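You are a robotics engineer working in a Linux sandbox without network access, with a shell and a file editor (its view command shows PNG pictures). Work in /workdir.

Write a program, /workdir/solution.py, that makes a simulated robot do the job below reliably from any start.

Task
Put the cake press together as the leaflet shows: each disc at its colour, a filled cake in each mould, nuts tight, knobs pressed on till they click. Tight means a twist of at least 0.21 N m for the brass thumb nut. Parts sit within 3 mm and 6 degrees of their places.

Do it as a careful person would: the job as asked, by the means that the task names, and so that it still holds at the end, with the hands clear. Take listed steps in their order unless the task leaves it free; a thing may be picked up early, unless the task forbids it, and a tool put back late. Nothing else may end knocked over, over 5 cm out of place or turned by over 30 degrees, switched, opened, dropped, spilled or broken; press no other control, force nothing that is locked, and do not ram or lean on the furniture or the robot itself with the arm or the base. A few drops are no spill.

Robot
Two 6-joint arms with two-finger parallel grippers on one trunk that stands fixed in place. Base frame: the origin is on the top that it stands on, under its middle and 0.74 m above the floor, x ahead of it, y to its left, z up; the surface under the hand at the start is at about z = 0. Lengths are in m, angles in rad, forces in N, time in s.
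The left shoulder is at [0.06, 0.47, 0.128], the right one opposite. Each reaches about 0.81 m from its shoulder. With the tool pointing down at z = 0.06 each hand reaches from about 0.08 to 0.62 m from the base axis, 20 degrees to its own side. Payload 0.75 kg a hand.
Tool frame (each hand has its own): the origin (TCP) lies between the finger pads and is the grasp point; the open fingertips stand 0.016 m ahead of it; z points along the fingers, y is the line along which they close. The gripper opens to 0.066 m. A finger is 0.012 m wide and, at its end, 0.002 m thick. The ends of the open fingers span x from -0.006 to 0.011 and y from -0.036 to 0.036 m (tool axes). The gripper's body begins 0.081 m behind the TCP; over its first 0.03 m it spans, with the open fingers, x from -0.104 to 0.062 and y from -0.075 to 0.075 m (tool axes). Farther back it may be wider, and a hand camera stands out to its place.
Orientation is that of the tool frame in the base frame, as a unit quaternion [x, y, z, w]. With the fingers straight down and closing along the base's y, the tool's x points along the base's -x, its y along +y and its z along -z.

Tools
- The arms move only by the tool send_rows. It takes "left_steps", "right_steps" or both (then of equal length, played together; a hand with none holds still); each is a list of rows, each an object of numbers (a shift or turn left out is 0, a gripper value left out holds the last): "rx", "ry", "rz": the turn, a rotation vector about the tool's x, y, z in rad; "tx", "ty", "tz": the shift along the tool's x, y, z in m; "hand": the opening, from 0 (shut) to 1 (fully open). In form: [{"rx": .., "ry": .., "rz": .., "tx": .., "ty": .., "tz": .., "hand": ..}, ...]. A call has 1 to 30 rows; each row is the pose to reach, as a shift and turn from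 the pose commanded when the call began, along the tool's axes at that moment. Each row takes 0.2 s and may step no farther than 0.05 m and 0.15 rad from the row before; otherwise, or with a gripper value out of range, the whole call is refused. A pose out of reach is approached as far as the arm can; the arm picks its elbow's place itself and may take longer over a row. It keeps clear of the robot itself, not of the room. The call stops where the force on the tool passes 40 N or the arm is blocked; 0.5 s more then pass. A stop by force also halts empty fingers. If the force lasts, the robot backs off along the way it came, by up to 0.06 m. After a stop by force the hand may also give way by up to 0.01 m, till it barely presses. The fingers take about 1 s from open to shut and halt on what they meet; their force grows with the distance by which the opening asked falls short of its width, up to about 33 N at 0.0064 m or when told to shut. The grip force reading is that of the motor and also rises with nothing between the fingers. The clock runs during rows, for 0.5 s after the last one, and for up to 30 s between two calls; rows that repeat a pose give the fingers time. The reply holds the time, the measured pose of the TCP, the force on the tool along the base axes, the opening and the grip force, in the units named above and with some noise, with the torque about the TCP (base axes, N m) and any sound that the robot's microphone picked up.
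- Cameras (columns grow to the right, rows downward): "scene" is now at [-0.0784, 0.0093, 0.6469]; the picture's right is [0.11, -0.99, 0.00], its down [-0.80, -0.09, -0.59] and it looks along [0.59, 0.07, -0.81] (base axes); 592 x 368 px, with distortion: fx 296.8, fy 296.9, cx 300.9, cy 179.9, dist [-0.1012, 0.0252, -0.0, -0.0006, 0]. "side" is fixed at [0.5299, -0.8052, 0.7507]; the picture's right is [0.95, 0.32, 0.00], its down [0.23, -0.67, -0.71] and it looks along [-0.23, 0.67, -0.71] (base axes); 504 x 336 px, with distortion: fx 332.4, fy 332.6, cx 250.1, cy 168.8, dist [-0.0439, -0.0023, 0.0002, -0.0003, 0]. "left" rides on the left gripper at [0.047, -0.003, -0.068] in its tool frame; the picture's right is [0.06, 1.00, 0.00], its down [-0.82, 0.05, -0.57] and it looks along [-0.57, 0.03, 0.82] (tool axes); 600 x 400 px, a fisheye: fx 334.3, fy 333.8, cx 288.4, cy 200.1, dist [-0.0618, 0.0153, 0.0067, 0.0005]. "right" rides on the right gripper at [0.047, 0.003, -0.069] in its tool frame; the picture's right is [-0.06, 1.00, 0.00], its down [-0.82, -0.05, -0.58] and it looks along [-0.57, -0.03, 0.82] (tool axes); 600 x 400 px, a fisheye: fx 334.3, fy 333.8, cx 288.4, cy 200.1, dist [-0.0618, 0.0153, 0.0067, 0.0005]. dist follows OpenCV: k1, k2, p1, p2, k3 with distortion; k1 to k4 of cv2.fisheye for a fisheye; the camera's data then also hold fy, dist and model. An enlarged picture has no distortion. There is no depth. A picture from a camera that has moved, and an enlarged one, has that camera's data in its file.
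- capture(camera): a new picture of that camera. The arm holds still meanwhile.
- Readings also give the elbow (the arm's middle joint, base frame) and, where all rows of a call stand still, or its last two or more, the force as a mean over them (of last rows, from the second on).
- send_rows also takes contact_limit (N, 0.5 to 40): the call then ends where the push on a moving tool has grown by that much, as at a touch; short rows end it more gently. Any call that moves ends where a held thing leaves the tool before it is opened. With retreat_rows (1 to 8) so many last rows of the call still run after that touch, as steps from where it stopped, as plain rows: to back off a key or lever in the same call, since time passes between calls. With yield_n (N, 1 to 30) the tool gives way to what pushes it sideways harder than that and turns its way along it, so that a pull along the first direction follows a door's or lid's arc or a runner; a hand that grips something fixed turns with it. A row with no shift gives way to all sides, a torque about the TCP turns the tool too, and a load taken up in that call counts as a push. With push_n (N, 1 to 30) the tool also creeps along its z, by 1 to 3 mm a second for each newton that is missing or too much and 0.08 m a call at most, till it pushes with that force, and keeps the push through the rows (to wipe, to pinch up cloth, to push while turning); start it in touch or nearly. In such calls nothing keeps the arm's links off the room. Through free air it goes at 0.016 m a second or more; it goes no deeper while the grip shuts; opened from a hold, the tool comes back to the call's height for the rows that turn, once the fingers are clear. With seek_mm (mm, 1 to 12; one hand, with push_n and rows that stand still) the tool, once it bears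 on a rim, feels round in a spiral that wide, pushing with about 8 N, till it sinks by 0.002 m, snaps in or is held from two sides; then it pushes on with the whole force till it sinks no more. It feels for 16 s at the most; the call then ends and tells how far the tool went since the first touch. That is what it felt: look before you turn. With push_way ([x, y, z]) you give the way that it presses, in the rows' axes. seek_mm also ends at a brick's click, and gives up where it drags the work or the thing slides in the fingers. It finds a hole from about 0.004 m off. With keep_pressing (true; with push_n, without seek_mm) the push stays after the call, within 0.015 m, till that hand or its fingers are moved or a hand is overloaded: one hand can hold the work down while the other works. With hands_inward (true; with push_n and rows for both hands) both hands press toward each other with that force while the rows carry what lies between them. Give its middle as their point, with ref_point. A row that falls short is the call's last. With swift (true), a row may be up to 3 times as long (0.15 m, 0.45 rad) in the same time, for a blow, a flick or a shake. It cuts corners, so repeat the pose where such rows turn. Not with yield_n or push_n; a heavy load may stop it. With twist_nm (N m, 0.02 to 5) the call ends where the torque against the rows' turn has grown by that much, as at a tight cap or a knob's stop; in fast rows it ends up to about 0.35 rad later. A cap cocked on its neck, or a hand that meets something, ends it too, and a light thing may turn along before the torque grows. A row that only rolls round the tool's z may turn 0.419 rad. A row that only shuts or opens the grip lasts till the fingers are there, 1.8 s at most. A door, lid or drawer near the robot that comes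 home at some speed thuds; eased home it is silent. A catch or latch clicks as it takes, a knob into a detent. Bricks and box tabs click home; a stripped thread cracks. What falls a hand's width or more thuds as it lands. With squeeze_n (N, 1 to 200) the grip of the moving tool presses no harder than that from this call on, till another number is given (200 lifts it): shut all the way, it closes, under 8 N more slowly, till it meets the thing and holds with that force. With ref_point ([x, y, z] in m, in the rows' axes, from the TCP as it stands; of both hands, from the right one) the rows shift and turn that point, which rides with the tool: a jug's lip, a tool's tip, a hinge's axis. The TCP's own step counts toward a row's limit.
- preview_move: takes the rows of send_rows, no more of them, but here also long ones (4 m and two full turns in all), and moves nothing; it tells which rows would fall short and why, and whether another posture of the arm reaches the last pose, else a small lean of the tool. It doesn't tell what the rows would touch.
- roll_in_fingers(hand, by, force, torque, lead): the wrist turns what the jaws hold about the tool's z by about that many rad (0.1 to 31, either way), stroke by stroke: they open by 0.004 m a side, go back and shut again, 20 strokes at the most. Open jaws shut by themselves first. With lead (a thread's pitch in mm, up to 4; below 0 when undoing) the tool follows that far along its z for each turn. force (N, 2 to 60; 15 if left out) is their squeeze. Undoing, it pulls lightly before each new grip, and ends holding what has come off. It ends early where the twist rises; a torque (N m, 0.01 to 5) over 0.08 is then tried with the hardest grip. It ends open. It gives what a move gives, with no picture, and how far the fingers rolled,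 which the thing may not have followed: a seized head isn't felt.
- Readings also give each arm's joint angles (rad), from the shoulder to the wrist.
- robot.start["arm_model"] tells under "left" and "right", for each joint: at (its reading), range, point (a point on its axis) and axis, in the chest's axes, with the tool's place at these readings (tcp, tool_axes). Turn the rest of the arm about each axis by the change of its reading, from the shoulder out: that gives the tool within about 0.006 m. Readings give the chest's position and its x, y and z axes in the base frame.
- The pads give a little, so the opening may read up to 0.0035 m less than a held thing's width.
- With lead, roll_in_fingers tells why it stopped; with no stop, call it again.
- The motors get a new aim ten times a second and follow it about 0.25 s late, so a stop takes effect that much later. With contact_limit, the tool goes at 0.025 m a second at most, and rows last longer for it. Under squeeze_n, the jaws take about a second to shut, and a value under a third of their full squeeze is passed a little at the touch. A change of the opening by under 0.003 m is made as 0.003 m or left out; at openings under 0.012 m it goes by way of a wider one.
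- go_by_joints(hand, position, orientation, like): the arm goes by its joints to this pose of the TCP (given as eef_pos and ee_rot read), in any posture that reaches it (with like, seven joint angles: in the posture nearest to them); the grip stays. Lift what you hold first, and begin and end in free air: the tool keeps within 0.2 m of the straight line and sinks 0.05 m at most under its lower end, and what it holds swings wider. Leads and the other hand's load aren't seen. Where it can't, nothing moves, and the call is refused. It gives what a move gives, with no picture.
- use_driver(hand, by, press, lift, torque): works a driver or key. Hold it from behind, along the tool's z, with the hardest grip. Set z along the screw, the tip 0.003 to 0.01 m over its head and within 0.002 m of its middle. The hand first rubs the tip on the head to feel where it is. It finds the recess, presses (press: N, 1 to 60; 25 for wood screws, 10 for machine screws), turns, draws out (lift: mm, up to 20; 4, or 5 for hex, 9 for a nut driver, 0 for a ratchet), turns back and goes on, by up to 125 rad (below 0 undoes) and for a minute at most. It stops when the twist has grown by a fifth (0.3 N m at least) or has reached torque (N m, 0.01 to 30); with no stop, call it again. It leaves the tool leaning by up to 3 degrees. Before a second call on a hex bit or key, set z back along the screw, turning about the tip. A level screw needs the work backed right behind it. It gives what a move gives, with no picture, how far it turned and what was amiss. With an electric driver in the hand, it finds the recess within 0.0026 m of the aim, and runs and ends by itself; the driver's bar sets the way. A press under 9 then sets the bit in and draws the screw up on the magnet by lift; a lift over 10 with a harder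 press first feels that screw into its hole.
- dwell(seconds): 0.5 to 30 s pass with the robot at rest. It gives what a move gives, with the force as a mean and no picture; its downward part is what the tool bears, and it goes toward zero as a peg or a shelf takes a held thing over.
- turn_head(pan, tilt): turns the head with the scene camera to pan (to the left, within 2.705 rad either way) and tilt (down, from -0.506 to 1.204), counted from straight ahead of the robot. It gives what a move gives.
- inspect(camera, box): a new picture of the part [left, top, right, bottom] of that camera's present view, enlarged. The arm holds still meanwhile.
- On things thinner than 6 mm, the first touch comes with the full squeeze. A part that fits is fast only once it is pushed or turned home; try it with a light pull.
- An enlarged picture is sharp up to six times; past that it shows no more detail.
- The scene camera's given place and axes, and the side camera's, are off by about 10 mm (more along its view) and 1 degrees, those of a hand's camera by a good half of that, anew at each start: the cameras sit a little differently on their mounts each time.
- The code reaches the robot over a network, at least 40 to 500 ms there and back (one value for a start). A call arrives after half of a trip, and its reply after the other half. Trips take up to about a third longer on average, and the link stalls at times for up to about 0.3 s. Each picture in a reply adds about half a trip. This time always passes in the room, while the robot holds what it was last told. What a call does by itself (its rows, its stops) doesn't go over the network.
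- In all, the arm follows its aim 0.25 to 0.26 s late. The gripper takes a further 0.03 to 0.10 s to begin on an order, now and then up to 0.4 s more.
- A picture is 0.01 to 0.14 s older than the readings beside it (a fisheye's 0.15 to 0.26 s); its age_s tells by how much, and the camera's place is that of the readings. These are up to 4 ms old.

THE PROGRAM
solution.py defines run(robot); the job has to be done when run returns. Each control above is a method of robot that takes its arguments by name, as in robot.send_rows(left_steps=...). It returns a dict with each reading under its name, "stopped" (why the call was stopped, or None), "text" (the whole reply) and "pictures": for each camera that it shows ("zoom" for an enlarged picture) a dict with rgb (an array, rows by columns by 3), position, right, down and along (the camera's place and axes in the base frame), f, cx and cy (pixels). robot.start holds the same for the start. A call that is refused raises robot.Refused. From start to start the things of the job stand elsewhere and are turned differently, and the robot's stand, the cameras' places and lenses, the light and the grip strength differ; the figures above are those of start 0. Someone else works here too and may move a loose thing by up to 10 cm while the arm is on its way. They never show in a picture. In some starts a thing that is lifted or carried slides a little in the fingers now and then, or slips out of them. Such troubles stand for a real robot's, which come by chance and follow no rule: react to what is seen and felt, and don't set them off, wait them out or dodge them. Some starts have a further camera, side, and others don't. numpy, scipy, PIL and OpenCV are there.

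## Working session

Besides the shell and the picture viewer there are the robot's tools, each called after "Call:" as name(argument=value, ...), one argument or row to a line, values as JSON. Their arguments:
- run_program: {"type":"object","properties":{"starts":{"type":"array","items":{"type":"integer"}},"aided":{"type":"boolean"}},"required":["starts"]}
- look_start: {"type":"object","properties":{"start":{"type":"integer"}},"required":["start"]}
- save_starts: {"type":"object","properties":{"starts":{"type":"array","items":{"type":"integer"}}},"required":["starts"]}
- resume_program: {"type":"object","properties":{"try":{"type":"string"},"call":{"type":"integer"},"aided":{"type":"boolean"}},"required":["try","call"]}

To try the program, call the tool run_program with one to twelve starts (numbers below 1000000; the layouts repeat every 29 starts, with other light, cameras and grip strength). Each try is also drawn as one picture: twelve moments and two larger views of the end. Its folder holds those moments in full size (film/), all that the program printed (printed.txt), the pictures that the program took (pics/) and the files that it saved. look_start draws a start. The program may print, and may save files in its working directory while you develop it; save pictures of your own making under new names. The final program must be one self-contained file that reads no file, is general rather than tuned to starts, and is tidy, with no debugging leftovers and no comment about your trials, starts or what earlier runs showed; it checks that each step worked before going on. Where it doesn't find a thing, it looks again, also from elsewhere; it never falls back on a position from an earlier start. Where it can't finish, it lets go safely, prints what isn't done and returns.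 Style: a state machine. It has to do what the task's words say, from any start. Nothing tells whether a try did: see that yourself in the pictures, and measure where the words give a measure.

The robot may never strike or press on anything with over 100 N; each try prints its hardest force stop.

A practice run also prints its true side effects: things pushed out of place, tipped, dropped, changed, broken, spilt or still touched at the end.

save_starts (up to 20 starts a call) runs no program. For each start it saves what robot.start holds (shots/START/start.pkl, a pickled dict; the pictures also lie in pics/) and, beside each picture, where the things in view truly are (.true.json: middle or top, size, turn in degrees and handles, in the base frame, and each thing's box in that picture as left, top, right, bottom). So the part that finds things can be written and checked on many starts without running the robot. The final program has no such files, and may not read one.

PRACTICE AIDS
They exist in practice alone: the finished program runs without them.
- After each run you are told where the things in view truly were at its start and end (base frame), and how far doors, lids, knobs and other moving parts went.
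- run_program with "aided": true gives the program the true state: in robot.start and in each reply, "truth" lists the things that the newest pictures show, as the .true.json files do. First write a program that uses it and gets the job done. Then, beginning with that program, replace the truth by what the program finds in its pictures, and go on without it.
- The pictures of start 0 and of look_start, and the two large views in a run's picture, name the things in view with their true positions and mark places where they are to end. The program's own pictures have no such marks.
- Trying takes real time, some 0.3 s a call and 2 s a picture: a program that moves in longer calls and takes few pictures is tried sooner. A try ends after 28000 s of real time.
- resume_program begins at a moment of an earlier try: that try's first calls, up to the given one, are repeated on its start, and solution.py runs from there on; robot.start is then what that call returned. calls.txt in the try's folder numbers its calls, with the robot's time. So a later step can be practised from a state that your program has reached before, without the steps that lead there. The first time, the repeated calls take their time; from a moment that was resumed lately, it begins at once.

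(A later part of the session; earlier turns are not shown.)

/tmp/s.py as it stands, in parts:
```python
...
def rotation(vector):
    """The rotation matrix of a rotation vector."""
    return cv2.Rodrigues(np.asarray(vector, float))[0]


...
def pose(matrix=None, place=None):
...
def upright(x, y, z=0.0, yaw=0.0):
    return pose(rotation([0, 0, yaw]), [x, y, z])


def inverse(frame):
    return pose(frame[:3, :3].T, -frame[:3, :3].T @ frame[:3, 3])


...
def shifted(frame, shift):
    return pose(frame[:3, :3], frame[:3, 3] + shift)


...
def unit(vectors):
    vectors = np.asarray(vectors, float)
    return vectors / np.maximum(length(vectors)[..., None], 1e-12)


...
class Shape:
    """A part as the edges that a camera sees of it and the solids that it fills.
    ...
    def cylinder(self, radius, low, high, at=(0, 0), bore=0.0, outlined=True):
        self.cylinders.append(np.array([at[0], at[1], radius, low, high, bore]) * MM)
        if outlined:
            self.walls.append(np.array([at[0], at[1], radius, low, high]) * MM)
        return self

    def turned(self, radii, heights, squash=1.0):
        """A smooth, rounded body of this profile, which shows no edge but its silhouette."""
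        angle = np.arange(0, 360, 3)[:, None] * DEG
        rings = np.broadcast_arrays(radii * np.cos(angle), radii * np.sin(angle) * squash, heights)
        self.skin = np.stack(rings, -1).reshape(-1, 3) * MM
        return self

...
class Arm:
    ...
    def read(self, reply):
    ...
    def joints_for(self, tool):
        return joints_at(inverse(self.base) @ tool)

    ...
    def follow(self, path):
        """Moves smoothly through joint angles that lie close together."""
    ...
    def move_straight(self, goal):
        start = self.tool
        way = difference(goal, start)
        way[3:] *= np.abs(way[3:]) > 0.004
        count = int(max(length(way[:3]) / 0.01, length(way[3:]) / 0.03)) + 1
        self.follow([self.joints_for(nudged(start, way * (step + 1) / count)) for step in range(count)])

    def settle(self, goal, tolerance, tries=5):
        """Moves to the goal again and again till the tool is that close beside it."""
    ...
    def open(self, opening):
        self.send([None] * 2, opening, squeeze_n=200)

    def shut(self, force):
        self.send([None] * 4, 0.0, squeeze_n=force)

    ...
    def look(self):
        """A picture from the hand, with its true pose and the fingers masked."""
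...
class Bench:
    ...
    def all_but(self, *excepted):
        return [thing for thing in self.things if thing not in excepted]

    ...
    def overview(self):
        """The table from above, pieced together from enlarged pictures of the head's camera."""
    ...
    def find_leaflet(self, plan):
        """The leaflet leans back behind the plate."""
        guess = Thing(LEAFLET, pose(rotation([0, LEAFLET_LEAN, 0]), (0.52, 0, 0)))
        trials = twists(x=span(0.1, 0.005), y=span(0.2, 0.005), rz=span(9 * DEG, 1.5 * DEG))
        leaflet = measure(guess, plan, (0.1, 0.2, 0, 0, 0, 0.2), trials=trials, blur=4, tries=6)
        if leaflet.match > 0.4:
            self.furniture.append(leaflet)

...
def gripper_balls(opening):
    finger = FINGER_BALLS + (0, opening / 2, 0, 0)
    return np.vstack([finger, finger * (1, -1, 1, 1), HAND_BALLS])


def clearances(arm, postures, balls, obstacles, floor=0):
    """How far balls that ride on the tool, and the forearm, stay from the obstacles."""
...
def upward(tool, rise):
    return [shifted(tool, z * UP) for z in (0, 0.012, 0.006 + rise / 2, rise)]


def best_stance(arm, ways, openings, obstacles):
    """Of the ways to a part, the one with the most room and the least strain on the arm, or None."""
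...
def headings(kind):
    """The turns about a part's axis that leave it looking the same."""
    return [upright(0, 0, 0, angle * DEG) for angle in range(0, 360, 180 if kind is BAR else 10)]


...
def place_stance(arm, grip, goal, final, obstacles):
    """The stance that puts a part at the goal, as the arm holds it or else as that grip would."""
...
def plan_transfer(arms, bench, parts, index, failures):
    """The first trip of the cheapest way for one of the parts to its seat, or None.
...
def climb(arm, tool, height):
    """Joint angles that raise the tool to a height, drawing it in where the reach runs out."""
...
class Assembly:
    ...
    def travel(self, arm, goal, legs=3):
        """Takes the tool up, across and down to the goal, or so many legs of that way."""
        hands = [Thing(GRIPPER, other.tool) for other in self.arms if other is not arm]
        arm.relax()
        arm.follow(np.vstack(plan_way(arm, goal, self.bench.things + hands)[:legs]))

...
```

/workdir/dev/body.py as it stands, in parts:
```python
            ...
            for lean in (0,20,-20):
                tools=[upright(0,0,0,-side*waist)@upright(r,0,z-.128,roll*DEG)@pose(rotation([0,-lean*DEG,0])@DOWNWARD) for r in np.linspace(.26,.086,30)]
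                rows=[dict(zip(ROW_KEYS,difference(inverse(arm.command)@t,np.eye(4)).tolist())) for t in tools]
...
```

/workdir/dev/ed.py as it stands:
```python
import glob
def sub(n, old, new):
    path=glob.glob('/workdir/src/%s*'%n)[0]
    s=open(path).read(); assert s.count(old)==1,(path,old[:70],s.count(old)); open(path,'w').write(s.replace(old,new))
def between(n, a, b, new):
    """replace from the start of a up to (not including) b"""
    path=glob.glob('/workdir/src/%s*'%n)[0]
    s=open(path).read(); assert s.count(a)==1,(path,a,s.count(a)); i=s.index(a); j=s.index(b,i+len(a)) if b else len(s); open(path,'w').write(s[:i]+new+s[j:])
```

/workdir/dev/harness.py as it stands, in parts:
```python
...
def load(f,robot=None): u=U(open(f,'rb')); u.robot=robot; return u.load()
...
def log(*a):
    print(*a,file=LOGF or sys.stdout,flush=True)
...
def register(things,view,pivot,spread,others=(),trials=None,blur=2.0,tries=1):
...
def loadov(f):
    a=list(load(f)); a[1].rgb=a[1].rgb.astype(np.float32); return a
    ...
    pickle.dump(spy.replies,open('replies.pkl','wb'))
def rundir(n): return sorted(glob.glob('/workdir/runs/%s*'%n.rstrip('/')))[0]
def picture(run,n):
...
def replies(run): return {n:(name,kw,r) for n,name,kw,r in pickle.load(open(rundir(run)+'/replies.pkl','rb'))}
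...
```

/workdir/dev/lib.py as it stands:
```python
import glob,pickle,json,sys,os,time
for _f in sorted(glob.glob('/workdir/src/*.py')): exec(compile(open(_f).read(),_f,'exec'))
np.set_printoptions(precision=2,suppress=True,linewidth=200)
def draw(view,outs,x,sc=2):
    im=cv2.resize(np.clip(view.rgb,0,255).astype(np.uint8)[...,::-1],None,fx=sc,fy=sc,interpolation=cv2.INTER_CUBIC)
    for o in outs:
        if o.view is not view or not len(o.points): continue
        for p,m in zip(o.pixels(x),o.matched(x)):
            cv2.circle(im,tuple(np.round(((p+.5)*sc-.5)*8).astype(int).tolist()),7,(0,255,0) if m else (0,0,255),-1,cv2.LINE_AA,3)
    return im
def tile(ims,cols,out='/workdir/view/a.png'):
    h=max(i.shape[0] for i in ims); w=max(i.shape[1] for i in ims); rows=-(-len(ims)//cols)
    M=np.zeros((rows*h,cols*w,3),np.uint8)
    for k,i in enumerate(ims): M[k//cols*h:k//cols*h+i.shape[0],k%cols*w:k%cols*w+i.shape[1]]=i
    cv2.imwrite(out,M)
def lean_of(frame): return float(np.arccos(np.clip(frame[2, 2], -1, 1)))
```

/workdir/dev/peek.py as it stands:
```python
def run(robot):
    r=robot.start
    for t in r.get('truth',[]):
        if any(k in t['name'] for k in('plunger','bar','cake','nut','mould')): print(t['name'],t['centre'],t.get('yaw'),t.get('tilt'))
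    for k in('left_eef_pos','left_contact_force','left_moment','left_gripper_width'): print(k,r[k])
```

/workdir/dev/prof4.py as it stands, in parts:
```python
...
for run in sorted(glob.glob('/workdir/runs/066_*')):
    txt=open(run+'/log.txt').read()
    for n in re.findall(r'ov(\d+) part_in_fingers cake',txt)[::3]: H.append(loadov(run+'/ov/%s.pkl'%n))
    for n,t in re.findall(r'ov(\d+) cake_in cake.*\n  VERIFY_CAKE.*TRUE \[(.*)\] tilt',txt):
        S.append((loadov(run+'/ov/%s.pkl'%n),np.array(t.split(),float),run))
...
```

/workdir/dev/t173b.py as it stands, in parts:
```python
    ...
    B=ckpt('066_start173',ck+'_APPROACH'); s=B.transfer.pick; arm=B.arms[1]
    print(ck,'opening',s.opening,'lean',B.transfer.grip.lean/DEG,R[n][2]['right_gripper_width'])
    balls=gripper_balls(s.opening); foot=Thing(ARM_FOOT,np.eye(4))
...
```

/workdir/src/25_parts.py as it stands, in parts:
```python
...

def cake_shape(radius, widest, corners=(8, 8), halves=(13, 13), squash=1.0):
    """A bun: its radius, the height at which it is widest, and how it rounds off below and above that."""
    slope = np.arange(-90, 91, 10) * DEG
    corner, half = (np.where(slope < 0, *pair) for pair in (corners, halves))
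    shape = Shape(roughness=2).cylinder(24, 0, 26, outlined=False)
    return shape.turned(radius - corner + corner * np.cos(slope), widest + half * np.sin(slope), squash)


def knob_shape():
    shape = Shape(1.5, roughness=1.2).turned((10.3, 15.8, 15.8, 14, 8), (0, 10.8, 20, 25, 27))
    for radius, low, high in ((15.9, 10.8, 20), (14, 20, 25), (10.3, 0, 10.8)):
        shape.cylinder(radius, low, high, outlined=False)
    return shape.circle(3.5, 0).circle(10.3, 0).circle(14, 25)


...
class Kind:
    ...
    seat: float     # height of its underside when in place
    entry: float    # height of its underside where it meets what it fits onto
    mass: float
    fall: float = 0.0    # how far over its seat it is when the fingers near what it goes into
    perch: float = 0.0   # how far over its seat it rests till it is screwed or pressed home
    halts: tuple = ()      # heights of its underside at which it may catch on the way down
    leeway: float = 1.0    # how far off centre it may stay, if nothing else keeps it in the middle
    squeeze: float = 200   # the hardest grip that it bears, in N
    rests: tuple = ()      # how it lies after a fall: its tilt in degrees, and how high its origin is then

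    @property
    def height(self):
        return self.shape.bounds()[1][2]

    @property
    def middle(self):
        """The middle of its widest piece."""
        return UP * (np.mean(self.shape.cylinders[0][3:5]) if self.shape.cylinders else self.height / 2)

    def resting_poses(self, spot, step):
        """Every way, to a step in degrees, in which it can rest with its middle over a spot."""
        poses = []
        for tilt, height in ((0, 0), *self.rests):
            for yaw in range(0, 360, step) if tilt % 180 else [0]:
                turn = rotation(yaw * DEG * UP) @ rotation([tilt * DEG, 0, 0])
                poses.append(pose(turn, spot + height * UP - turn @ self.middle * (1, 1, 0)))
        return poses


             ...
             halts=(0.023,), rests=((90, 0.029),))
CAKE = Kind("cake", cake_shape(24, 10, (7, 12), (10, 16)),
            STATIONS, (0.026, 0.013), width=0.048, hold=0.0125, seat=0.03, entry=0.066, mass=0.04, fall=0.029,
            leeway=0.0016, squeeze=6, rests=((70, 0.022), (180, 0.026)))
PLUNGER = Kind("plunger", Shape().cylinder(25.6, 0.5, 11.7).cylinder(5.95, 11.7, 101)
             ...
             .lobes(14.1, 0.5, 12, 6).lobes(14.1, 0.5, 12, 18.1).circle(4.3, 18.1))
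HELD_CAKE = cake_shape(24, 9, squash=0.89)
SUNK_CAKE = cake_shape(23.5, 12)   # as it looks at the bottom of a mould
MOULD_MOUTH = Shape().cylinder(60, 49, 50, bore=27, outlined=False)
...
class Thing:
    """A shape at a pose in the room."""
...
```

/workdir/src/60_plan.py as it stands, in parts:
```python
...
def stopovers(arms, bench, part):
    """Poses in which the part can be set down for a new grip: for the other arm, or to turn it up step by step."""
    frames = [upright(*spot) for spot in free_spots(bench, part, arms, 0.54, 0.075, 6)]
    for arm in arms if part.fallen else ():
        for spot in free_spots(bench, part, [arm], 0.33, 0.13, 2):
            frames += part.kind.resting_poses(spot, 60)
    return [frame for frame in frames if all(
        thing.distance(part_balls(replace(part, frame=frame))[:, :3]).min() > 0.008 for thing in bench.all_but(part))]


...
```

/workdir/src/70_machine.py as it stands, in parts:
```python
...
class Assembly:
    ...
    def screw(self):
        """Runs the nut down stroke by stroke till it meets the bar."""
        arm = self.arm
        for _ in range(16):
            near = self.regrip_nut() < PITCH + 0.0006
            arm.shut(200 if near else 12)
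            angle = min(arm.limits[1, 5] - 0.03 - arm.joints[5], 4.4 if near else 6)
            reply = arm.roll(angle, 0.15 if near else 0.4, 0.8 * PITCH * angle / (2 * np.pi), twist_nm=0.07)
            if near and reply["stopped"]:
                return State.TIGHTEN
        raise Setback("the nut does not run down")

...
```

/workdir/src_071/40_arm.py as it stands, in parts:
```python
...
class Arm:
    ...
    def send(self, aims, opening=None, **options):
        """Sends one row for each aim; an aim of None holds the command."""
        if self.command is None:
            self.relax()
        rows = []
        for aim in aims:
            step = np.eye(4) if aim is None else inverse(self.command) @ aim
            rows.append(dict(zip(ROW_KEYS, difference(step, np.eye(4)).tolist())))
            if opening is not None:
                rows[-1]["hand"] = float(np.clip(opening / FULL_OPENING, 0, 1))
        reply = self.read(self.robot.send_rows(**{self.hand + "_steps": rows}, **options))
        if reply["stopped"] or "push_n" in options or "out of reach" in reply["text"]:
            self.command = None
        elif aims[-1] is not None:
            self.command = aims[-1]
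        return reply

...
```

```bash
cd /workdir/dev; python - <<'E'
from ed import *
between('25','def cake_shape(','def knob_shape','''def cake_shape(widest, squash=1.0):
    """A bun with a flat base and a domed top, which is widest at that height."""
    slope = np.arange(-90, 91, 10) * DEG
    corner, half = np.where(slope < 0, 7, 12), np.where(slope < 0, widest, 26 - widest)
    shape = Shape(roughness=2).cylinder(24, 0, 26, outlined=False)
    return shape.turned(24 - corner + corner * np.cos(slope), widest + half * np.sin(slope), squash)


''')
sub('25','cake_shape(24, 10, (7, 12), (10, 16))','cake_shape(10)')
sub('25','HELD_CAKE = cake_shape(24, 9, squash=0.89)','HELD_CAKE = cake_shape(8, 0.875)')
sub('25','SUNK_CAKE = cake_shape(23.5, 12)','SUNK_CAKE = cake_shape(12)')
sub('25','rests=((70, 0.022), (180, 0.026))','rests=((70, 0.025), (180, 0.026))')
E
cat > t.py <<'E'
from harness import *
import re
for pat in ('070*','066*'):
  o=[]
  for run in sorted(glob.glob('/workdir/runs/'+pat)):
    for n in re.findall(r'ov(\d+) cake_in cake',open(run+'/log.txt').read()):
        things,v,pivot,spread,others,trials,blur,tries=loadov(run+'/ov/%s.pkl'%n)
        o.append(lib.register([replace(things[0],shape=SUNK_CAKE)],v,pivot,spread,others,trials,blur,tries)[1])
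  print(np.sort(o))
E
python t.py
```

```text
[0.41 0.41 0.42 0.44 0.46 0.47 0.47 0.47 0.47 0.48 0.48 0.49]
[0.74 0.78 0.8  0.82 0.82 0.82 0.82 0.83 0.83 0.84 0.84 0.84 0.84 0.84 0.84 0.84 0.85 0.85 0.85 0.85 0.86 0.86 0.86 0.86 0.86 0.87 0.87 0.87 0.87 0.87 0.87 0.87 0.87 0.87 0.87 0.87 0.87 0.87 0.88
 0.88 0.88 0.88 0.88 0.88 0.88 0.88 0.88 0.88 0.88 0.88 0.88 0.88 0.89 0.89 0.89 0.89 0.89 0.89 0.89 0.89 0.89 0.9  0.9  0.9  0.9  0.9  0.9  0.9  0.9  0.91]
```

Call:
resume_program(
  try="071_start170",
  call=546,
  aided=true,
)

```text
start 170: the program ran to its end; ended at 1170 s after 118 calls; force stops 0; side effects: none; picture: runs/074_start170/film.png
truly, at the start (base frame, m): red pattern disc middle [0.375, 0.375, 0.007], turned -65.0 degrees; tall ring mould middle [0.285, 0.484, 0.025], turned 4.0 degrees; filled cake middle [0.283, -0.291, 0.017], turned -92.0 degrees; plunger middle [0.06, 0.096, 0.057], turned 83.0 degrees; yellow pattern disc middle [0.549, 0.3, 0.007], turned 170.0 degrees; tall ring mould middle [0.376, 0.468, 0.025], turned 160.0 degrees; filled cake middle [0.358, -0.294, 0.017], turned -22.0 degrees; plunger middle [0.389, -0.119, 0.057], turned -163.0 degrees; green pattern disc middle [0.246, 0.313, 0.007], turned 93.0 degrees; tall ring mould middle [0.55, 0.451, 0.025], turned 136.0 degrees; filled cake middle [0.433, -0.297, 0.017], turned 48.0 degrees; plunger middle [0.398, -0.007, 0.057], turned 116.0 degrees; guide bar middle [0.21, 0.059, 0.006], turned -89.0 degrees; black knob middle [0.082, 0.289, 0.014], turned 88.0 degrees; black knob middle [0.006, 0.286, 0.014], turned -85.0 degrees; black knob middle [0.217, 0.42, 0.014], turned -161.0 degrees
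truly, at the end (base frame, m): tall ring mould middle [0.3, -0.019, 0.041], turned -55.0 degrees; filled cake middle [0.299, 0.148, 0.043], turned 113.0 degrees; plunger middle [0.06, 0.096, 0.057], turned 83.0 degrees; yellow pattern disc middle [0.299, 0.066, 0.023], turned 27.0 degrees; tall ring mould middle [0.3, 0.066, 0.041], turned 101.0 degrees; filled cake middle [0.299, 0.066, 0.043], turned 29.0 degrees; plunger middle [0.389, -0.119, 0.057], turned -163.0 degrees; green pattern disc middle [0.3, -0.018, 0.023], turned 43.0 degrees; tall ring mould middle [0.3, 0.148, 0.041], turned 88.0 degrees; filled cake middle [0.3, -0.017, 0.043], turned 101.0 degrees; plunger middle [0.398, -0.007, 0.057], turned 116.0 degrees; guide bar middle [0.21, 0.059, 0.006], turned -89.0 degrees; black knob middle [0.082, 0.289, 0.014], turned 88.0 degrees; black knob middle [0.006, 0.286, 0.014], turned -85.0 degrees; black knob middle [0.217, 0.42, 0.014], turned -161.0 degrees; brass thumb nut middle [0.107, -0.068, 0.009], turned -116.0 degrees
Setback in VERIFY: the cake is not where it was put
[{'name': 'filled cake', 'centre': [0.299, 0.148, 0.043], 'size': [0.048, 0.048, 0.026], 'yaw': 113.0, 'tilt': 0, 'foot_top_z': [0.03, 0.056]}, {'name': 'filled cake', 'centre': [0.299, 0.066, 0.043], 'size': [0.048, 0.048, 0.026], 'yaw': 29.0, 'tilt': 0, 'foot_top_z': [0.03, 0.056]}, {'name': 'filled cake', 'centre': [0.3, -0.017, 0.043], 'size': [0.048, 0.048, 0.026], 'yaw': 101.0, 'tilt': 0, 'foot_top_z': [0.03, 0.056]}]
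```

```bash
cd /workdir/dev; grep -v " ov" ../runs/074_start170/log.txt | cut -c1-150; cat > script.py <<'E'
go(A,spy,lambda A:(CAKE,2) in A.bench.seated)
print([t for t in spy.r.dwell(seconds=.5)['truth'] if 'cake' in t['name']])
E
```

```text
  SURVEY #548 t=0 cpu=4.7 
  CALIBRATE #557 t=0 cpu=0.0 
  SEARCH #557 t=0 cpu=0.0 
CHOOSE #557 t=0 cpu=0.9 cake 2 right final from [223.0 -204.8 0.0] lean 0 cost 0.0
  APPROACH #557 t=959 cpu=0.2 
CHOOSE #562 t=959 cpu=27.0 cake 2 left to [330.0 507.8] from [220.7 -199.2 26.2] lean 60 cost 27.3
  APPROACH #562 t=1011 cpu=0.4 
  GRASP #572 t=1020 cpu=0.0 w=41.0 part-goal [-108.2 -713.8 16.6]
  CARRY #576 t=1041 cpu=1.5 w=41.0 part-goal [-0.4 0.2 25.3]
  ALIGN #586 t=1044 cpu=0.1 w=41.0 part-goal [-0.5 0.7 1.6]
  LOWER #588 t=1045 cpu=0.0 
  RELEASE #589 t=1049 cpu=0.0 
!! Setback in VERIFY: the cake is not where it was put
  VERIFY #591 t=1053 cpu=0.3 part-goal [0.0 0.1 0.0] tilt 70.0 TRUE [3.0 -31.8 -25.0] tilt 0
  RECOVER #596 t=1055 cpu=0.0 
  SURVEY #598 t=1065 cpu=4.6 
  CALIBRATE #610 t=1065 cpu=0.0 
  SEARCH #610 t=1065 cpu=0.0 
CHOOSE #610 t=1065 cpu=0.8 cake 2 left final from [331.9 476.1 0.0] lean 0 cost 0.4
  APPROACH #610 t=1079 cpu=0.4 
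  GRASP #616 t=1086 cpu=0.0 w=40.3 part-goal [32.9 492.7 -14.9]
  CARRY #619 t=1100 cpu=0.5 w=40.3 part-goal [-0.1 0.3 47.1]
  ALIGN #628 t=1102 cpu=0.2 w=40.3 part-goal [0.3 -0.5 37.7]
  SINK_CAKE #631 t=1115 cpu=0.1 
  VIEW_CAKE #637 t=1137 cpu=0.9 
  VERIFY_CAKE #644 t=1137 cpu=0.1 part-goal [0.8 1.8 0.0] tilt 0.0 TRUE [1.6 1.2 0.0] tilt 0
  CENTRE_CAKE #645 t=1164 cpu=0.1 
  VIEW_CAKE #659 t=1168 cpu=0.7 
  VERIFY_CAKE #662 t=1168 cpu=0.1 part-goal [-0.3 -0.1 0.0] tilt 0.0 TRUE [0.6 0.2 0.0] tilt 0
  ACCEPT #663 t=1168 cpu=0.0 
```

Call:
resume_program(
  try="070_start170",
  call=489,
  aided=true,
)

```text
start 170: the program ran to its end; ended at 1234 s after 194 calls; force stops 0; side effects: none; picture: runs/075_start170/film.png
truly, at the start (base frame, m): red pattern disc middle [0.375, 0.375, 0.007], turned -65.0 degrees; tall ring mould middle [0.285, 0.484, 0.025], turned 4.0 degrees; filled cake middle [0.283, -0.291, 0.017], turned -92.0 degrees; plunger middle [0.06, 0.096, 0.057], turned 83.0 degrees; yellow pattern disc middle [0.549, 0.3, 0.007], turned 170.0 degrees; tall ring mould middle [0.376, 0.468, 0.025], turned 160.0 degrees; filled cake middle [0.358, -0.294, 0.017], turned -22.0 degrees; plunger middle [0.389, -0.119, 0.057], turned -163.0 degrees; green pattern disc middle [0.246, 0.313, 0.007], turned 93.0 degrees; tall ring mould middle [0.55, 0.451, 0.025], turned 136.0 degrees; filled cake middle [0.433, -0.297, 0.017], turned 48.0 degrees; plunger middle [0.398, -0.007, 0.057], turned 116.0 degrees; guide bar middle [0.21, 0.059, 0.006], turned -89.0 degrees; black knob middle [0.082, 0.289, 0.014], turned 88.0 degrees; black knob middle [0.006, 0.286, 0.014], turned -85.0 degrees; black knob middle [0.217,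 0.42, 0.014], turned -161.0 degrees
truly, at the end (base frame, m): tall ring mould middle [0.3, -0.017, 0.041], turned -56.0 degrees; filled cake middle [0.299, 0.148, 0.043], turned 113.0 degrees; plunger middle [0.06, 0.096, 0.057], turned 83.0 degrees; tall ring mould middle [0.3, 0.066, 0.041], turned 101.0 degrees; filled cake middle [0.299, 0.066, 0.043], turned 29.0 degrees; plunger middle [0.389, -0.119, 0.057], turned -163.0 degrees; green pattern disc middle [0.3, -0.017, 0.023], turned 43.0 degrees; tall ring mould middle [0.3, 0.148, 0.041], turned 88.0 degrees; filled cake middle [0.34, 0.569, 0.013], turned -125.0 degrees; plunger middle [0.398, -0.007, 0.057], turned 116.0 degrees; guide bar middle [0.21, 0.059, 0.006], turned -89.0 degrees; black knob middle [0.082, 0.289, 0.014], turned 88.0 degrees; black knob middle [0.006, 0.286, 0.014], turned -85.0 degrees; black knob middle [0.217, 0.42, 0.014], turned -161.0 degrees; brass thumb nut middle [0.107, -0.068, 0.009], turned -116.0 degrees; brass thumb nut middle [0.123, -0.153, 0.009], turned 163.0 degrees
Setback in SINK_CAKE: the cake has turned onto its edge
Setback in CARRY: the cake is not in the fingers as it was
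Setback in VERIFY: the cake is not where it was put
Setback in VERIFY: the cake is not where it was put
Setback in VERIFY: the cake is not where it was put
Not done: cake 3, plunger 1, plunger 2, plunger 3, bar 1, nut 1, nut 2, knob 1, knob 2, knob 3
[{'name': 'filled cake', 'centre': [0.299, 0.148, 0.043], 'size': [0.048, 0.048, 0.026], 'yaw': 113.0, 'tilt': 0, 'foot_top_z': [0.03, 0.056]}, {'name': 'filled cake', 'centre': [0.299, 0.066, 0.043], 'size': [0.048, 0.048, 0.026], 'yaw': 29.0, 'tilt': 0, 'foot_top_z': [0.03, 0.056]}, {'name': 'filled cake', 'centre': [0.34, 0.569, 0.013], 'size': [0.048, 0.048, 0.026], 'yaw': -125.0, 'tilt': 180, 'foot_top_z': [0.0, 0.026]}]
```

```bash
cd /workdir/dev; grep -v " ov" ../runs/075_start170/log.txt | cut -c1-150; python - <<'E'
from harness import *
R=replies('075_start170'); last=None
for n in sorted(R):
    c=[t for t in R[n][2].get('truth',[]) if 'cake' in t['name'] and not(abs(t['centre'][0]-.3)<.01 and .05<t['centre'][1]<.16)]
    if c and R[n][0]=='send_rows':
        s=(tuple(c[0]['centre']),c[0]['tilt'])
        if s!=last and s[0][2]<.045: print(n,s,R[n][2].get('left_gripper_width'),R[n][2].get('right_gripper_width'))
        last=s
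E
```

```text
!! Setback in SINK_CAKE: the cake has turned onto its edge
  SINK_CAKE #489 t=856 cpu=0.0 w=22.4 part-goal [0.0 0.2 68.2]
  RECOVER #493 t=857 cpu=0.0 w=22.4 part-goal [0.0 -0.0 66.9]
!! Setback in CARRY: the cake is not in the fingers as it was
  CARRY #494 t=857 cpu=0.1 w=22.4 part-goal [0.0 -0.0 66.9]
  RECOVER #495 t=858 cpu=0.2 w=22.4 part-goal [149.2 13.1 95.9]
  CARRY #496 t=866 cpu=0.3 w=22.4 part-goal [0.3 -0.8 96.7]
  SET_DOWN #503 t=889 cpu=0.1 
  RELEASE #523 t=894 cpu=0.0 
  VERIFY #525 t=898 cpu=0.3 part-goal [-5.8 -8.8 -0.0] tilt 0.0 TRUE [-9.0 -12.0 10.0] tilt 109
CHOOSE #530 t=898 cpu=1.3 cake 2 right final from [144.2 -38.8 -0.0] lean 0 cost 0.0
  APPROACH #530 t=905 cpu=1.8 
CHOOSE #534 t=905 cpu=32.5 cake 2 left to [349.4 376.1] from [152.3 -44.6 29.1] lean 20 cost 15.3
  APPROACH #534 t=961 cpu=0.5 
  GRASP #544 t=968 cpu=0.0 w=41.6 part-goal [-197.6 -422.0 19.1]
  CARRY #547 t=987 cpu=0.9 w=41.6 part-goal [-1.3 1.4 23.5]
  ALIGN #557 t=989 cpu=0.1 w=41.6 part-goal [-0.3 0.4 1.9]
  LOWER #559 t=991 cpu=0.0 
  RELEASE #560 t=995 cpu=0.0 
!! Setback in VERIFY: the cake is not where it was put
  VERIFY #562 t=999 cpu=0.3 part-goal [-0.6 0.4 0.0] tilt 70.0 TRUE [43.6 -38.1 -25.0] tilt 180
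  RECOVER #567 t=1001 cpu=0.0 
  SURVEY #569 t=1014 cpu=4.6 
  CALIBRATE #581 t=1014 cpu=0.0 
  SEARCH #581 t=1014 cpu=0.0 
CHOOSE #581 t=1014 cpu=0.7 cake 2 left final from [395.8 339.9 0.0] lean 0 cost 0.4
  APPROACH #581 t=1027 cpu=0.2 
CHOOSE #585 t=1027 cpu=25.8 cake 2 left to [330.0 507.8] from [393.1 336.1 26.2] lean 60 cost 27.0
  APPROACH #585 t=1068 cpu=0.3 
  GRASP #593 t=1076 cpu=0.0 w=41.9 part-goal [61.8 -171.4 17.2]
  CARRY #597 t=1093 cpu=0.3 w=41.9 part-goal [-0.9 0.4 25.0]
  ALIGN #607 t=1095 cpu=0.1 w=41.9 part-goal [-0.9 0.6 2.3]
  LOWER #609 t=1096 cpu=0.0 
  RELEASE #610 t=1100 cpu=0.0 
!! Setback in VERIFY: the cake is not where it was put
  VERIFY #612 t=1104 cpu=0.3 part-goal [-1.1 0.5 0.0] tilt 70.0 TRUE [12.0 67.2 -25.0] tilt 180
  RECOVER #617 t=1106 cpu=0.0 
  SURVEY #619 t=1116 cpu=4.3 
  CALIBRATE #631 t=1116 cpu=0.0 
  SEARCH #631 t=1116 cpu=0.0 
CHOOSE #631 t=1116 cpu=0.7 cake 2 left final from [344.0 578.9 -0.0] lean 0 cost 0.4
  APPROACH #631 t=1128 cpu=0.8 
CHOOSE #635 t=1128 cpu=25.6 cake 2 left to [330.0 507.8] from [341.3 574.4 26.0] lean 60 cost 28.9
  APPROACH #635 t=1169 cpu=0.3 
  GRASP #642 t=1178 cpu=0.0 w=41.6 part-goal [12.5 66.4 16.3]
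  CARRY #646 t=1204 cpu=0.3 w=41.6 part-goal [-0.8 0.3 24.2]
  ALIGN #658 t=1206 cpu=0.1 w=41.6 part-goal [-1.0 0.6 2.2]
  LOWER #660 t=1208 cpu=0.0 
  RELEASE #661 t=1212 cpu=0.0 
!! Setback in VERIFY: the cake is not where it was put
  VERIFY #663 t=1216 cpu=0.2 part-goal [-0.4 0.8 0.0] tilt 70.0 TRUE [10.0 61.2 -25.0] tilt 180
  RECOVER #668 t=1218 cpu=0.0 
  SURVEY #670 t=1228 cpu=3.8 
  CALIBRATE #682 t=1228 cpu=0.0 
  SEARCH #682 t=1228 cpu=0.0 
CHOOSE #682 t=1228 cpu=0.0 
!! Not done: cake 3, plunger 1, plunger 2, plunger 3, bar 1, nut 1, nut 2, knob 1, knob 2, knob 3
  GIVE_UP #682 t=1228 cpu=0.0 
511 ((0.151, -0.034, 0.041), 91) 0.0659 0.0224
512 ((0.151, -0.034, 0.034), 91) 0.0659 0.0224
513 ((0.151, -0.035, 0.028), 91) 0.0659 0.0224
514 ((0.151, -0.035, 0.024), 91) 0.0659 0.0224
516 ((0.151, -0.035, 0.024), 90) 0.0659 0.0227
523 ((0.15, -0.035, 0.024), 91) 0.0659 0.0227
524 ((0.141, -0.042, 0.023), 109) 0.0659 0.0595
546 ((0.14, -0.043, 0.023), 109) 0.0416 0.0627
547 ((0.14, -0.043, 0.038), 109) 0.0416 0.0627
559 ((0.36, 0.371, 0.03), 72) 0.0416 0.0627
560 ((0.36, 0.371, 0.027), 72) 0.0416 0.0627
561 ((0.393, 0.338, 0.013), 180) 0.0595 0.0627
596 ((0.394, 0.337, 0.013), 180) 0.0422 0.0627
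597 ((0.394, 0.338, 0.029), 180) 0.0419 0.0627
609 ((0.33, 0.521, 0.034), 70) 0.0419 0.0627
610 ((0.33, 0.521, 0.031), 70) 0.0419 0.0627
611 ((0.342, 0.575, 0.013), 180) 0.0598 0.0627
646 ((0.342, 0.575, 0.028), 180) 0.0416 0.0627
660 ((0.33, 0.522, 0.032), 70) 0.0416 0.0627
661 ((0.33, 0.522, 0.028), 70) 0.0416 0.0627
662 ((0.34, 0.569, 0.013), 180) 0.0605 0.0627
```

```bash
cd /workdir/dev; ls ../runs/075_start170/ck | tail -3; tail -1 ../runs/075_start170/calls.txt; echo "075_start170 0635_CHOOSE" > resume.txt; cat > flip.py <<'E'
arm=A.arms[0]; b=A.bench
for a in A.arms: a.read(spy.r.start); a.command=None
def truth():
    return [t for t in spy.last['truth'] if 'cake' in t['name'] and t['centre'][1]>0.2][0]
arm.open(.062); arm.look()
cake=[p for p in b.loose if p.kind is CAKE][0]; b.loose.remove(cake)
off=(cake.centre-truth()['centre'])*(1,1,0); print('off',off*1e3)
FLIP=pose(rotation([np.pi,0,0]),.026*UP)
for trial in range(18):
    tilt,z,pad=((75,.020,.010),(75,.020,.013),(80,.0215,.013))[trial%3]
    t=truth(); c=np.array(t['centre'])+off
    if 10<t['tilt']<170: print('stuck',t); break
    fr=upright(c[0],c[1])@FLIP
    tool=upright(0,0,pad)@pose(rotation([0,120*DEG,0])@DOWNWARD)@pose(place=-np.array([.0026,0,.012]))
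    st=best_stance(arm,[upward(fr@h@tool,.04) for h in headings(CAKE)],[.062],b.things)
    if st is None: print(trial,'no pick'); continue
    A.travel(arm,st.gate); arm.settle(shifted(st.gate,-.02*UP),.0012); arm.settle(st.tool,.0008); arm.shut(6)
    arm.held=Thing(HELD_CAKE,inverse(tool),CAKE); arm.move_straight(shifted(arm.tool,.015*UP))
    best=None
    for yaw in range(0,360,60):
        turn=rotation(yaw*DEG*UP)@rotation([tilt*DEG,0,0]); g=pose(turn,np.array([.37,.42,z]))
        s=best_stance(arm,[upward(g@h@tool,.025) for h in headings(CAKE)],[.06],b.things)
        if s and (best is None or s.cost<best[0].cost): best=s,g
    s,g=best; A.travel(arm,s.gate); arm.settle(shifted(s.tool,.003*UP),.002); arm.move_straight(shifted(s.tool,-.001*UP))
    t1=truth(); arm.held=None; arm.open(.06); arm.follow(climb(arm,arm.tool,.09)); arm.open(.062); arm.look(); t2=truth()
    print(trial,tilt,pad,'before z %.0f t%d'%(t1['centre'][2]*1e3,t1['tilt']),'moved %.0f'%((np.array(t2['centre'])-t1['centre'])@unit(g[:3,2]*(1,1,0))*1e3),t['tilt'],'->',t2['tilt'],'OK' if abs(t['tilt']-t2['tilt'])>170 else 'BAD')
E
cp flip.py script.py
```

```text
0682_END.pkl
0682_GIVE_UP.pkl
0682_SEARCH.pkl
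683 1233.7 s dwell
```

Call:
resume_program(
  try="075_start170",
  call=635,
  aided=true,
)

```text
start 170: the program ran to its end; ended at 1385 s after 109 calls; force stops 0; side effects: none; picture: runs/076_start170/film.png
truly, at the start (base frame, m): red pattern disc middle [0.375, 0.375, 0.007], turned -65.0 degrees; tall ring mould middle [0.285, 0.484, 0.025], turned 4.0 degrees; filled cake middle [0.283, -0.291, 0.017], turned -92.0 degrees; plunger middle [0.06, 0.096, 0.057], turned 83.0 degrees; yellow pattern disc middle [0.549, 0.3, 0.007], turned 170.0 degrees; tall ring mould middle [0.376, 0.468, 0.025], turned 160.0 degrees; filled cake middle [0.358, -0.294, 0.017], turned -22.0 degrees; plunger middle [0.389, -0.119, 0.057], turned -163.0 degrees; green pattern disc middle [0.246, 0.313, 0.007], turned 93.0 degrees; tall ring mould middle [0.55, 0.451, 0.025], turned 136.0 degrees; filled cake middle [0.433, -0.297, 0.017], turned 48.0 degrees; plunger middle [0.398, -0.007, 0.057], turned 116.0 degrees; guide bar middle [0.21, 0.059, 0.006], turned -89.0 degrees; black knob middle [0.082, 0.289, 0.014], turned 88.0 degrees; black knob middle [0.006, 0.286, 0.014], turned -85.0 degrees; black knob middle [0.217, 0.42, 0.014], turned -161.0 degrees
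truly, at the end (base frame, m): tall ring mould middle [0.3, -0.017, 0.041], turned -56.0 degrees; filled cake middle [0.299, 0.148, 0.043], turned 113.0 degrees; plunger middle [0.06, 0.096, 0.057], turned 83.0 degrees; tall ring mould middle [0.3, 0.066, 0.041], turned 101.0 degrees; filled cake middle [0.299, 0.066, 0.043], turned 29.0 degrees; plunger middle [0.389, -0.119, 0.057], turned -163.0 degrees; green pattern disc middle [0.3, -0.017, 0.023], turned 43.0 degrees; tall ring mould middle [0.3, 0.148, 0.041], turned 88.0 degrees; filled cake middle [0.325, 0.461, 0.013], turned 55.0 degrees; plunger middle [0.398, -0.007, 0.057], turned 116.0 degrees; guide bar middle [0.21, 0.059, 0.006], turned -89.0 degrees; black knob middle [0.082, 0.289, 0.014], turned 88.0 degrees; black knob middle [0.006, 0.286, 0.014], turned -85.0 degrees; black knob middle [0.217, 0.42, 0.014], turned -161.0 degrees; brass thumb nut middle [0.107, -0.068, 0.009], turned -116.0 degrees; brass thumb nut middle [0.123, -0.153, 0.009], turned 163.0 degrees
off [-0.69 -0.62  0.  ]
0 75 0.01 before z 25 t67 moved -19 180 -> 0 OK
1 no pick
2 no pick
3 75 0.01 before z 24 t106 moved -33 0 -> 180 OK
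4 no pick
5 no pick
6 75 0.01 before z 25 t75 moved 40 180 -> 180 BAD
7 no pick
8 no pick
9 75 0.01 before z 26 t75 moved 47 180 -> 180 BAD
10 no pick
11 no pick
12 75 0.01 before z 26 t74 moved 39 180 -> 180 BAD
13 no pick
14 no pick
15 75 0.01 before z 26 t74 moved 45 180 -> 180 BAD
16 no pick
17 no pick
```

```bash
cd /workdir/dev; python - <<'E'
s=open('flip.py').read()
s=s.replace("range(18)","range(16)").replace("tilt,z,pad=((75,.020,.010),(75,.020,.013),(80,.0215,.013))[trial%3]","tilt,z,pad,lean=((60,.046,.010,-120),(60,.046,.010,140))[trial//2%2]")
s=s.replace("rotation([0,120*DEG,0])","rotation([0,-lean*DEG,0])").replace("print(trial,tilt,pad,","print(trial,tilt,lean,'%.1f %.1f'%(st.cost,s.cost),")
s=s.replace("    s,g=best;","    if best is None: print(trial,'no place'); arm.move_straight(st.tool); arm.open(.062); arm.held=None; continue\n    s,g=best;")
open('flip.py','w').write(s); open('script.py','w').write(s)
E
```

```text
(no output)
```

Call:
resume_program(
  try="075_start170",
  call=635,
  aided=true,
)

```text
start 170: the program ran to its end; ended at 1490 s after 166 calls; force stops 0; side effects: none; picture: runs/077_start170/film.png
truly, at the start (base frame, m): red pattern disc middle [0.375, 0.375, 0.007], turned -65.0 degrees; tall ring mould middle [0.285, 0.484, 0.025], turned 4.0 degrees; filled cake middle [0.283, -0.291, 0.017], turned -92.0 degrees; plunger middle [0.06, 0.096, 0.057], turned 83.0 degrees; yellow pattern disc middle [0.549, 0.3, 0.007], turned 170.0 degrees; tall ring mould middle [0.376, 0.468, 0.025], turned 160.0 degrees; filled cake middle [0.358, -0.294, 0.017], turned -22.0 degrees; plunger middle [0.389, -0.119, 0.057], turned -163.0 degrees; green pattern disc middle [0.246, 0.313, 0.007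], turned 93.0 degrees; tall ring mould middle [0.55, 0.451, 0.025], turned 136.0 degrees; filled cake middle [0.433, -0.297, 0.017], turned 48.0 degrees; plunger middle [0.398, -0.007, 0.057], turned 116.0 degrees; guide bar middle [0.21, 0.059, 0.006], turned -89.0 degrees; black knob middle [0.082, 0.289, 0.014], turned 88.0 degrees; black knob middle [0.006, 0.286, 0.014], turned -85.0 degrees; black knob middle [0.217, 0.42, 0.014], turned -161.0 degrees
truly, at the end (base frame, m): tall ring mould middle [0.3, -0.017, 0.041], turned -56.0 degrees; filled cake middle [0.299, 0.148, 0.043], turned 113.0 degrees; plunger middle [0.06, 0.096, 0.057], turned 83.0 degrees; tall ring mould middle [0.3, 0.066, 0.041], turned 101.0 degrees; filled cake middle [0.299, 0.066, 0.043], turned 29.0 degrees; plunger middle [0.389, -0.119, 0.057], turned -163.0 degrees; green pattern disc middle [0.3, -0.017, 0.023], turned 43.0 degrees; tall ring mould middle [0.3, 0.148, 0.041], turned 88.0 degrees; filled cake middle [0.349, 0.392, 0.023], turned 157.0 degrees; plunger middle [0.398, -0.007, 0.057], turned 116.0 degrees; guide bar middle [0.21, 0.059, 0.006], turned -89.0 degrees; black knob middle [0.082, 0.289, 0.014], turned 88.0 degrees; black knob middle [0.006, 0.286, 0.014], turned -85.0 degrees; black knob middle [0.217, 0.42, 0.014], turned -161.0 degrees; brass thumb nut middle [0.107, -0.068, 0.009], turned -116.0 degrees; brass thumb nut middle [0.123, -0.153, 0.009], turned 163.0 degrees
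off [-0.69 -0.62  0.  ]
0 no place
1 no place
2 60 140 4.2 14.4 before z 53 t60 moved -39 180 -> 0 OK
3 60 140 4.2 14.4 before z 53 t120 moved -30 0 -> 180 OK
4 no place
5 no place
6 60 140 4.2 14.4 before z 55 t59 moved -51 180 -> 0 OK
7 60 140 4.2 14.4 before z 52 t120 moved -31 0 -> 180 OK
8 no place
9 no place
10 60 140 4.2 14.4 before z 51 t61 moved -40 180 -> 0 OK
11 60 140 4.2 14.4 before z 52 t121 moved -41 0 -> 109 BAD
stuck {'name': 'filled cake', 'centre': [0.349, 0.392, 0.023], 'size': [0.048, 0.048, 0.026], 'yaw': 157.0, 'tilt': 109, 'foot_top_z': [-0.008, 0.054]}
```

```bash
cd /workdir/dev; python - <<'E'
from ed import *
sub('25','rests=((70, 0.025), (180, 0.026)))','rests=((109, 0.0272), (180, 0.026)), topples=((60, 0.046),))')
sub('25','''and how high its origin is then
''','''and how high its origin is then
    topples: tuple = ()    # likewise, how it can be let go to topple upright
''')
sub('25','''    def resting_poses(self, spot, step):
        """Every way, to a step in degrees, in which it can rest with its middle over a spot."""
        poses = []
        for tilt, height in ((0, 0), *self.rests):''','''    def resting_poses(self, spot, step, others=()):
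        """Every way, to a step in degrees, in which it can rest with its middle over a spot, and these others."""
        poses = []
        for tilt, height in ((0, 0), *self.rests, *others):''')
sub('60','part.kind.resting_poses(spot, 60)','part.kind.resting_poses(spot, 60, part.kind.topples)')
E
cat > t.py <<'E'
from harness import *
for f in ('072_start170/ck/0562_CHOOSE','075_start170/ck/0534_CHOOSE'):
  A=load(glob.glob('/workdir/runs/%s*'%f)[0])[0]; b=A.bench
  c=[p for p in b.loose if p.kind is CAKE]; t=time.time()
  T=plan_transfer(A.arms,b,c,2,Counter()); arm=T.pick.arm; print(c[0].tilt/DEG,T.grip.lean/DEG,arm.hand,T.cost,T.goal[:,2:].T,time.time()-t)
  s=place_stance(arm,T.grip,T.goal,False,b.things)
  print([clearances(arm,arm.joints_for(x.way),gripper_balls(.06),b.all_but(c[0]))*1e3 for x in (T.pick,s)])
E
python t.py
```

```text
180.0 -140.0 left 25.713067752122562 [[-0.82  0.47 -0.33  0.  ]
 [ 0.37  0.36  0.03  1.  ]] 37.96755313873291
[array([21.49, 21.49, 23.9 , 27.85]), array([32., 32., 32., 32.])]
107.70381092718512 -90.0 left 14.984530975434545 [[-0.75  0.43  0.5   0.  ]
 [ 0.37  0.36  0.05  1.  ]] 40.08766746520996
[array([ 6.69, 17.78, 28.82, 32.  ]), array([32., 32., 32., 32.])]
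```

```bash
cd /workdir/dev; grep -n "topples\|resting_poses" ../src/*.py; cat resume.txt; ls ../runs | tail -2
```

```text
../src/25_parts.py:104:    topples: tuple = ()    # likewise, how it can be let go to topple upright
../src/25_parts.py:115:    def resting_poses(self, spot, step, others=()):
../src/25_parts.py:135:            leeway=0.0016, squeeze=6, rests=((109, 0.0272), (180, 0.026)), topples=((60, 0.046),))
../src/35_measure.py:133:    for frame in part.kind.resting_poses((x, y, floor_at(x, y, others)), 20):
../src/60_plan.py:248:            frames += part.kind.resting_poses(spot, 60, part.kind.topples)
075_start170 0635_CHOOSE
076_start170
077_start170
```

```bash
cd /workdir/dev; python - <<'E'
from ed import *
sub('25','''    topples: tuple = ()    # likewise, how it can be let go to topple upright
''','''    stops: tuple = ()      # how it is let go on its way to upright, where that is not as it rests
''')
sub('25','''leeway=0.0016, squeeze=6, rests=((109, 0.0272), (180, 0.026)), topples=((60, 0.046),))''',
'''leeway=0.0016, squeeze=6, rests=((109, 0.0272), (180, 0.026)), stops=((60, 0.046), (180, 0.026)))''')
sub('25','''    def resting_poses(self, spot, step, others=()):
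        """Every way, to a step in degrees, in which it can rest with its middle over a spot, and these others."""
        poses = []
        for tilt, height in ((0, 0), *self.rests, *others):''','''    def resting_poses(self, spot, step, rests=()):
        """Every way, to a step in degrees, in which it can rest with its middle over a spot."""
        poses = []
        for tilt, height in ((0, 0), *(rests or self.rests)):''')
sub('60','part.kind.resting_poses(spot, 60, part.kind.topples)','part.kind.resting_poses(spot, 60, part.kind.stops)')
E
python t.py; echo "070_start170 0489_SINK" > resume.txt; cat > script.py <<'E'
go(A,spy,lambda A:(CAKE,2) in A.bench.seated)
print([(t['centre'],t['tilt']) for t in spy.r.dwell(seconds=.5)['truth'] if 'cake' in t['name']])
E
```

```text
180.0 140.0 right 28.956765598135718 [[ 0.   -0.87  0.5   0.  ]
 [ 0.29 -0.51  0.05  1.  ]] 23.372939348220825
[array([ 7.73, 18.77, 20.04, 24.4 ]), array([ 4.02, 16.02, 22.52, 29.02])]
107.70381092718512 -90.0 left 14.984530975434545 [[-0.75  0.43  0.5   0.  ]
 [ 0.37  0.36  0.05  1.  ]] 25.696351289749146
[array([ 6.69, 17.78, 28.82, 32.  ]), array([32., 32., 32., 32.])]
```

Call:
resume_program(
  try="070_start170",
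  call=489,
  aided=true,
)

```text
start 170: the program ran to its end; ended at 1161 s after 176 calls; force stops 0; side effects: none; picture: runs/078_start170/film.png
truly, at the start (base frame, m): red pattern disc middle [0.375, 0.375, 0.007], turned -65.0 degrees; tall ring mould middle [0.285, 0.484, 0.025], turned 4.0 degrees; filled cake middle [0.283, -0.291, 0.017], turned -92.0 degrees; plunger middle [0.06, 0.096, 0.057], turned 83.0 degrees; yellow pattern disc middle [0.549, 0.3, 0.007], turned 170.0 degrees; tall ring mould middle [0.376, 0.468, 0.025], turned 160.0 degrees; filled cake middle [0.358, -0.294, 0.017], turned -22.0 degrees; plunger middle [0.389, -0.119, 0.057], turned -163.0 degrees; green pattern disc middle [0.246, 0.313, 0.007], turned 93.0 degrees; tall ring mould middle [0.55, 0.451, 0.025], turned 136.0 degrees; filled cake middle [0.433, -0.297, 0.017], turned 48.0 degrees; plunger middle [0.398, -0.007, 0.057], turned 116.0 degrees; guide bar middle [0.21, 0.059, 0.006], turned -89.0 degrees; black knob middle [0.082, 0.289, 0.014], turned 88.0 degrees; black knob middle [0.006, 0.286, 0.014], turned -85.0 degrees; black knob middle [0.217, 0.42, 0.014], turned -161.0 degrees
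truly, at the end (base frame, m): tall ring mould middle [0.3, -0.018, 0.041], turned -55.0 degrees; filled cake middle [0.299, 0.148, 0.043], turned 113.0 degrees; plunger middle [0.06, 0.096, 0.057], turned 83.0 degrees; yellow pattern disc middle [0.299, 0.066, 0.023], turned 27.0 degrees; tall ring mould middle [0.3, 0.066, 0.041], turned 101.0 degrees; filled cake middle [0.299, 0.066, 0.043], turned 29.0 degrees; plunger middle [0.389, -0.119, 0.057], turned -163.0 degrees; green pattern disc middle [0.3, -0.018, 0.023], turned 44.0 degrees; tall ring mould middle [0.3, 0.148, 0.041], turned 88.0 degrees; filled cake middle [0.3, -0.017, 0.043], turned -66.0 degrees; plunger middle [0.398, -0.007, 0.057], turned 116.0 degrees; guide bar middle [0.21, 0.059, 0.006], turned -89.0 degrees; black knob middle [0.082, 0.289, 0.014], turned 88.0 degrees; black knob middle [0.006, 0.286, 0.014], turned -85.0 degrees; black knob middle [0.217, 0.42, 0.014], turned -161.0 degrees; brass thumb nut middle [0.107, -0.068, 0.009], turned -116.0 degrees
Setback in SINK_CAKE: the cake has turned onto its edge
Setback in CARRY: the cake is not in the fingers as it was
Setback in VERIFY: the cake is not where it was put
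Setback in VERIFY: the cake is not where it was put
[([0.299, 0.148, 0.043], 0), ([0.299, 0.066, 0.043], 0), ([0.3, -0.017, 0.043], 0)]
```

```bash
cd /workdir/dev; echo "066_start173 0747_CHOOSE" > resume.txt; cat > script.py <<'E'
b=A.bench; b.furniture=[t for t in b.furniture if t.shape is not LEAFLET]
for a in A.arms: a.read(spy.r.start); a.command=None
A.use(None); b.find_leaflet(b.overview()); A.setbacks.clear(); A.failures.clear()
go(A,spy,lambda A:(NUT,1) in A.bench.seated)
E
grep -n "^CHOOSE" ../runs/066_start173/log.txt | tail -8 | cut -c1-140
```

```text
488:CHOOSE #777 t=1340 cpu=2.9 nut 1 right to [130.0 -10.0] from [96.8 -344.9 -0.1] lean 20 cost 16.5
503:CHOOSE #805 t=1373 cpu=2.7 nut 1 right to [130.0 -10.0] from [96.5 -345.3 -0.1] lean 20 cost 19.2
518:CHOOSE #833 t=1407 cpu=3.0 nut 1 right to [170.0 -50.0] from [96.1 -345.8 -0.2] lean 30 cost 20.7
533:CHOOSE #860 t=1437 cpu=2.7 nut 1 right to [130.0 -10.0] from [96.4 -344.8 -0.2] lean 20 cost 20.7
548:CHOOSE #888 t=1470 cpu=2.9 nut 1 right to [170.0 -50.0] from [96.8 -345.0 -0.2] lean 30 cost 21.4
563:CHOOSE #915 t=1501 cpu=2.8 nut 1 right to [130.0 -10.0] from [96.8 -345.1 -0.2] lean 20 cost 22.8
578:CHOOSE #943 t=1534 cpu=2.8 nut 1 right to [170.0 -50.0] from [96.5 -345.2 -0.2] lean 30 cost 23.7
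593:CHOOSE #970 t=1564 cpu=0.0 
```

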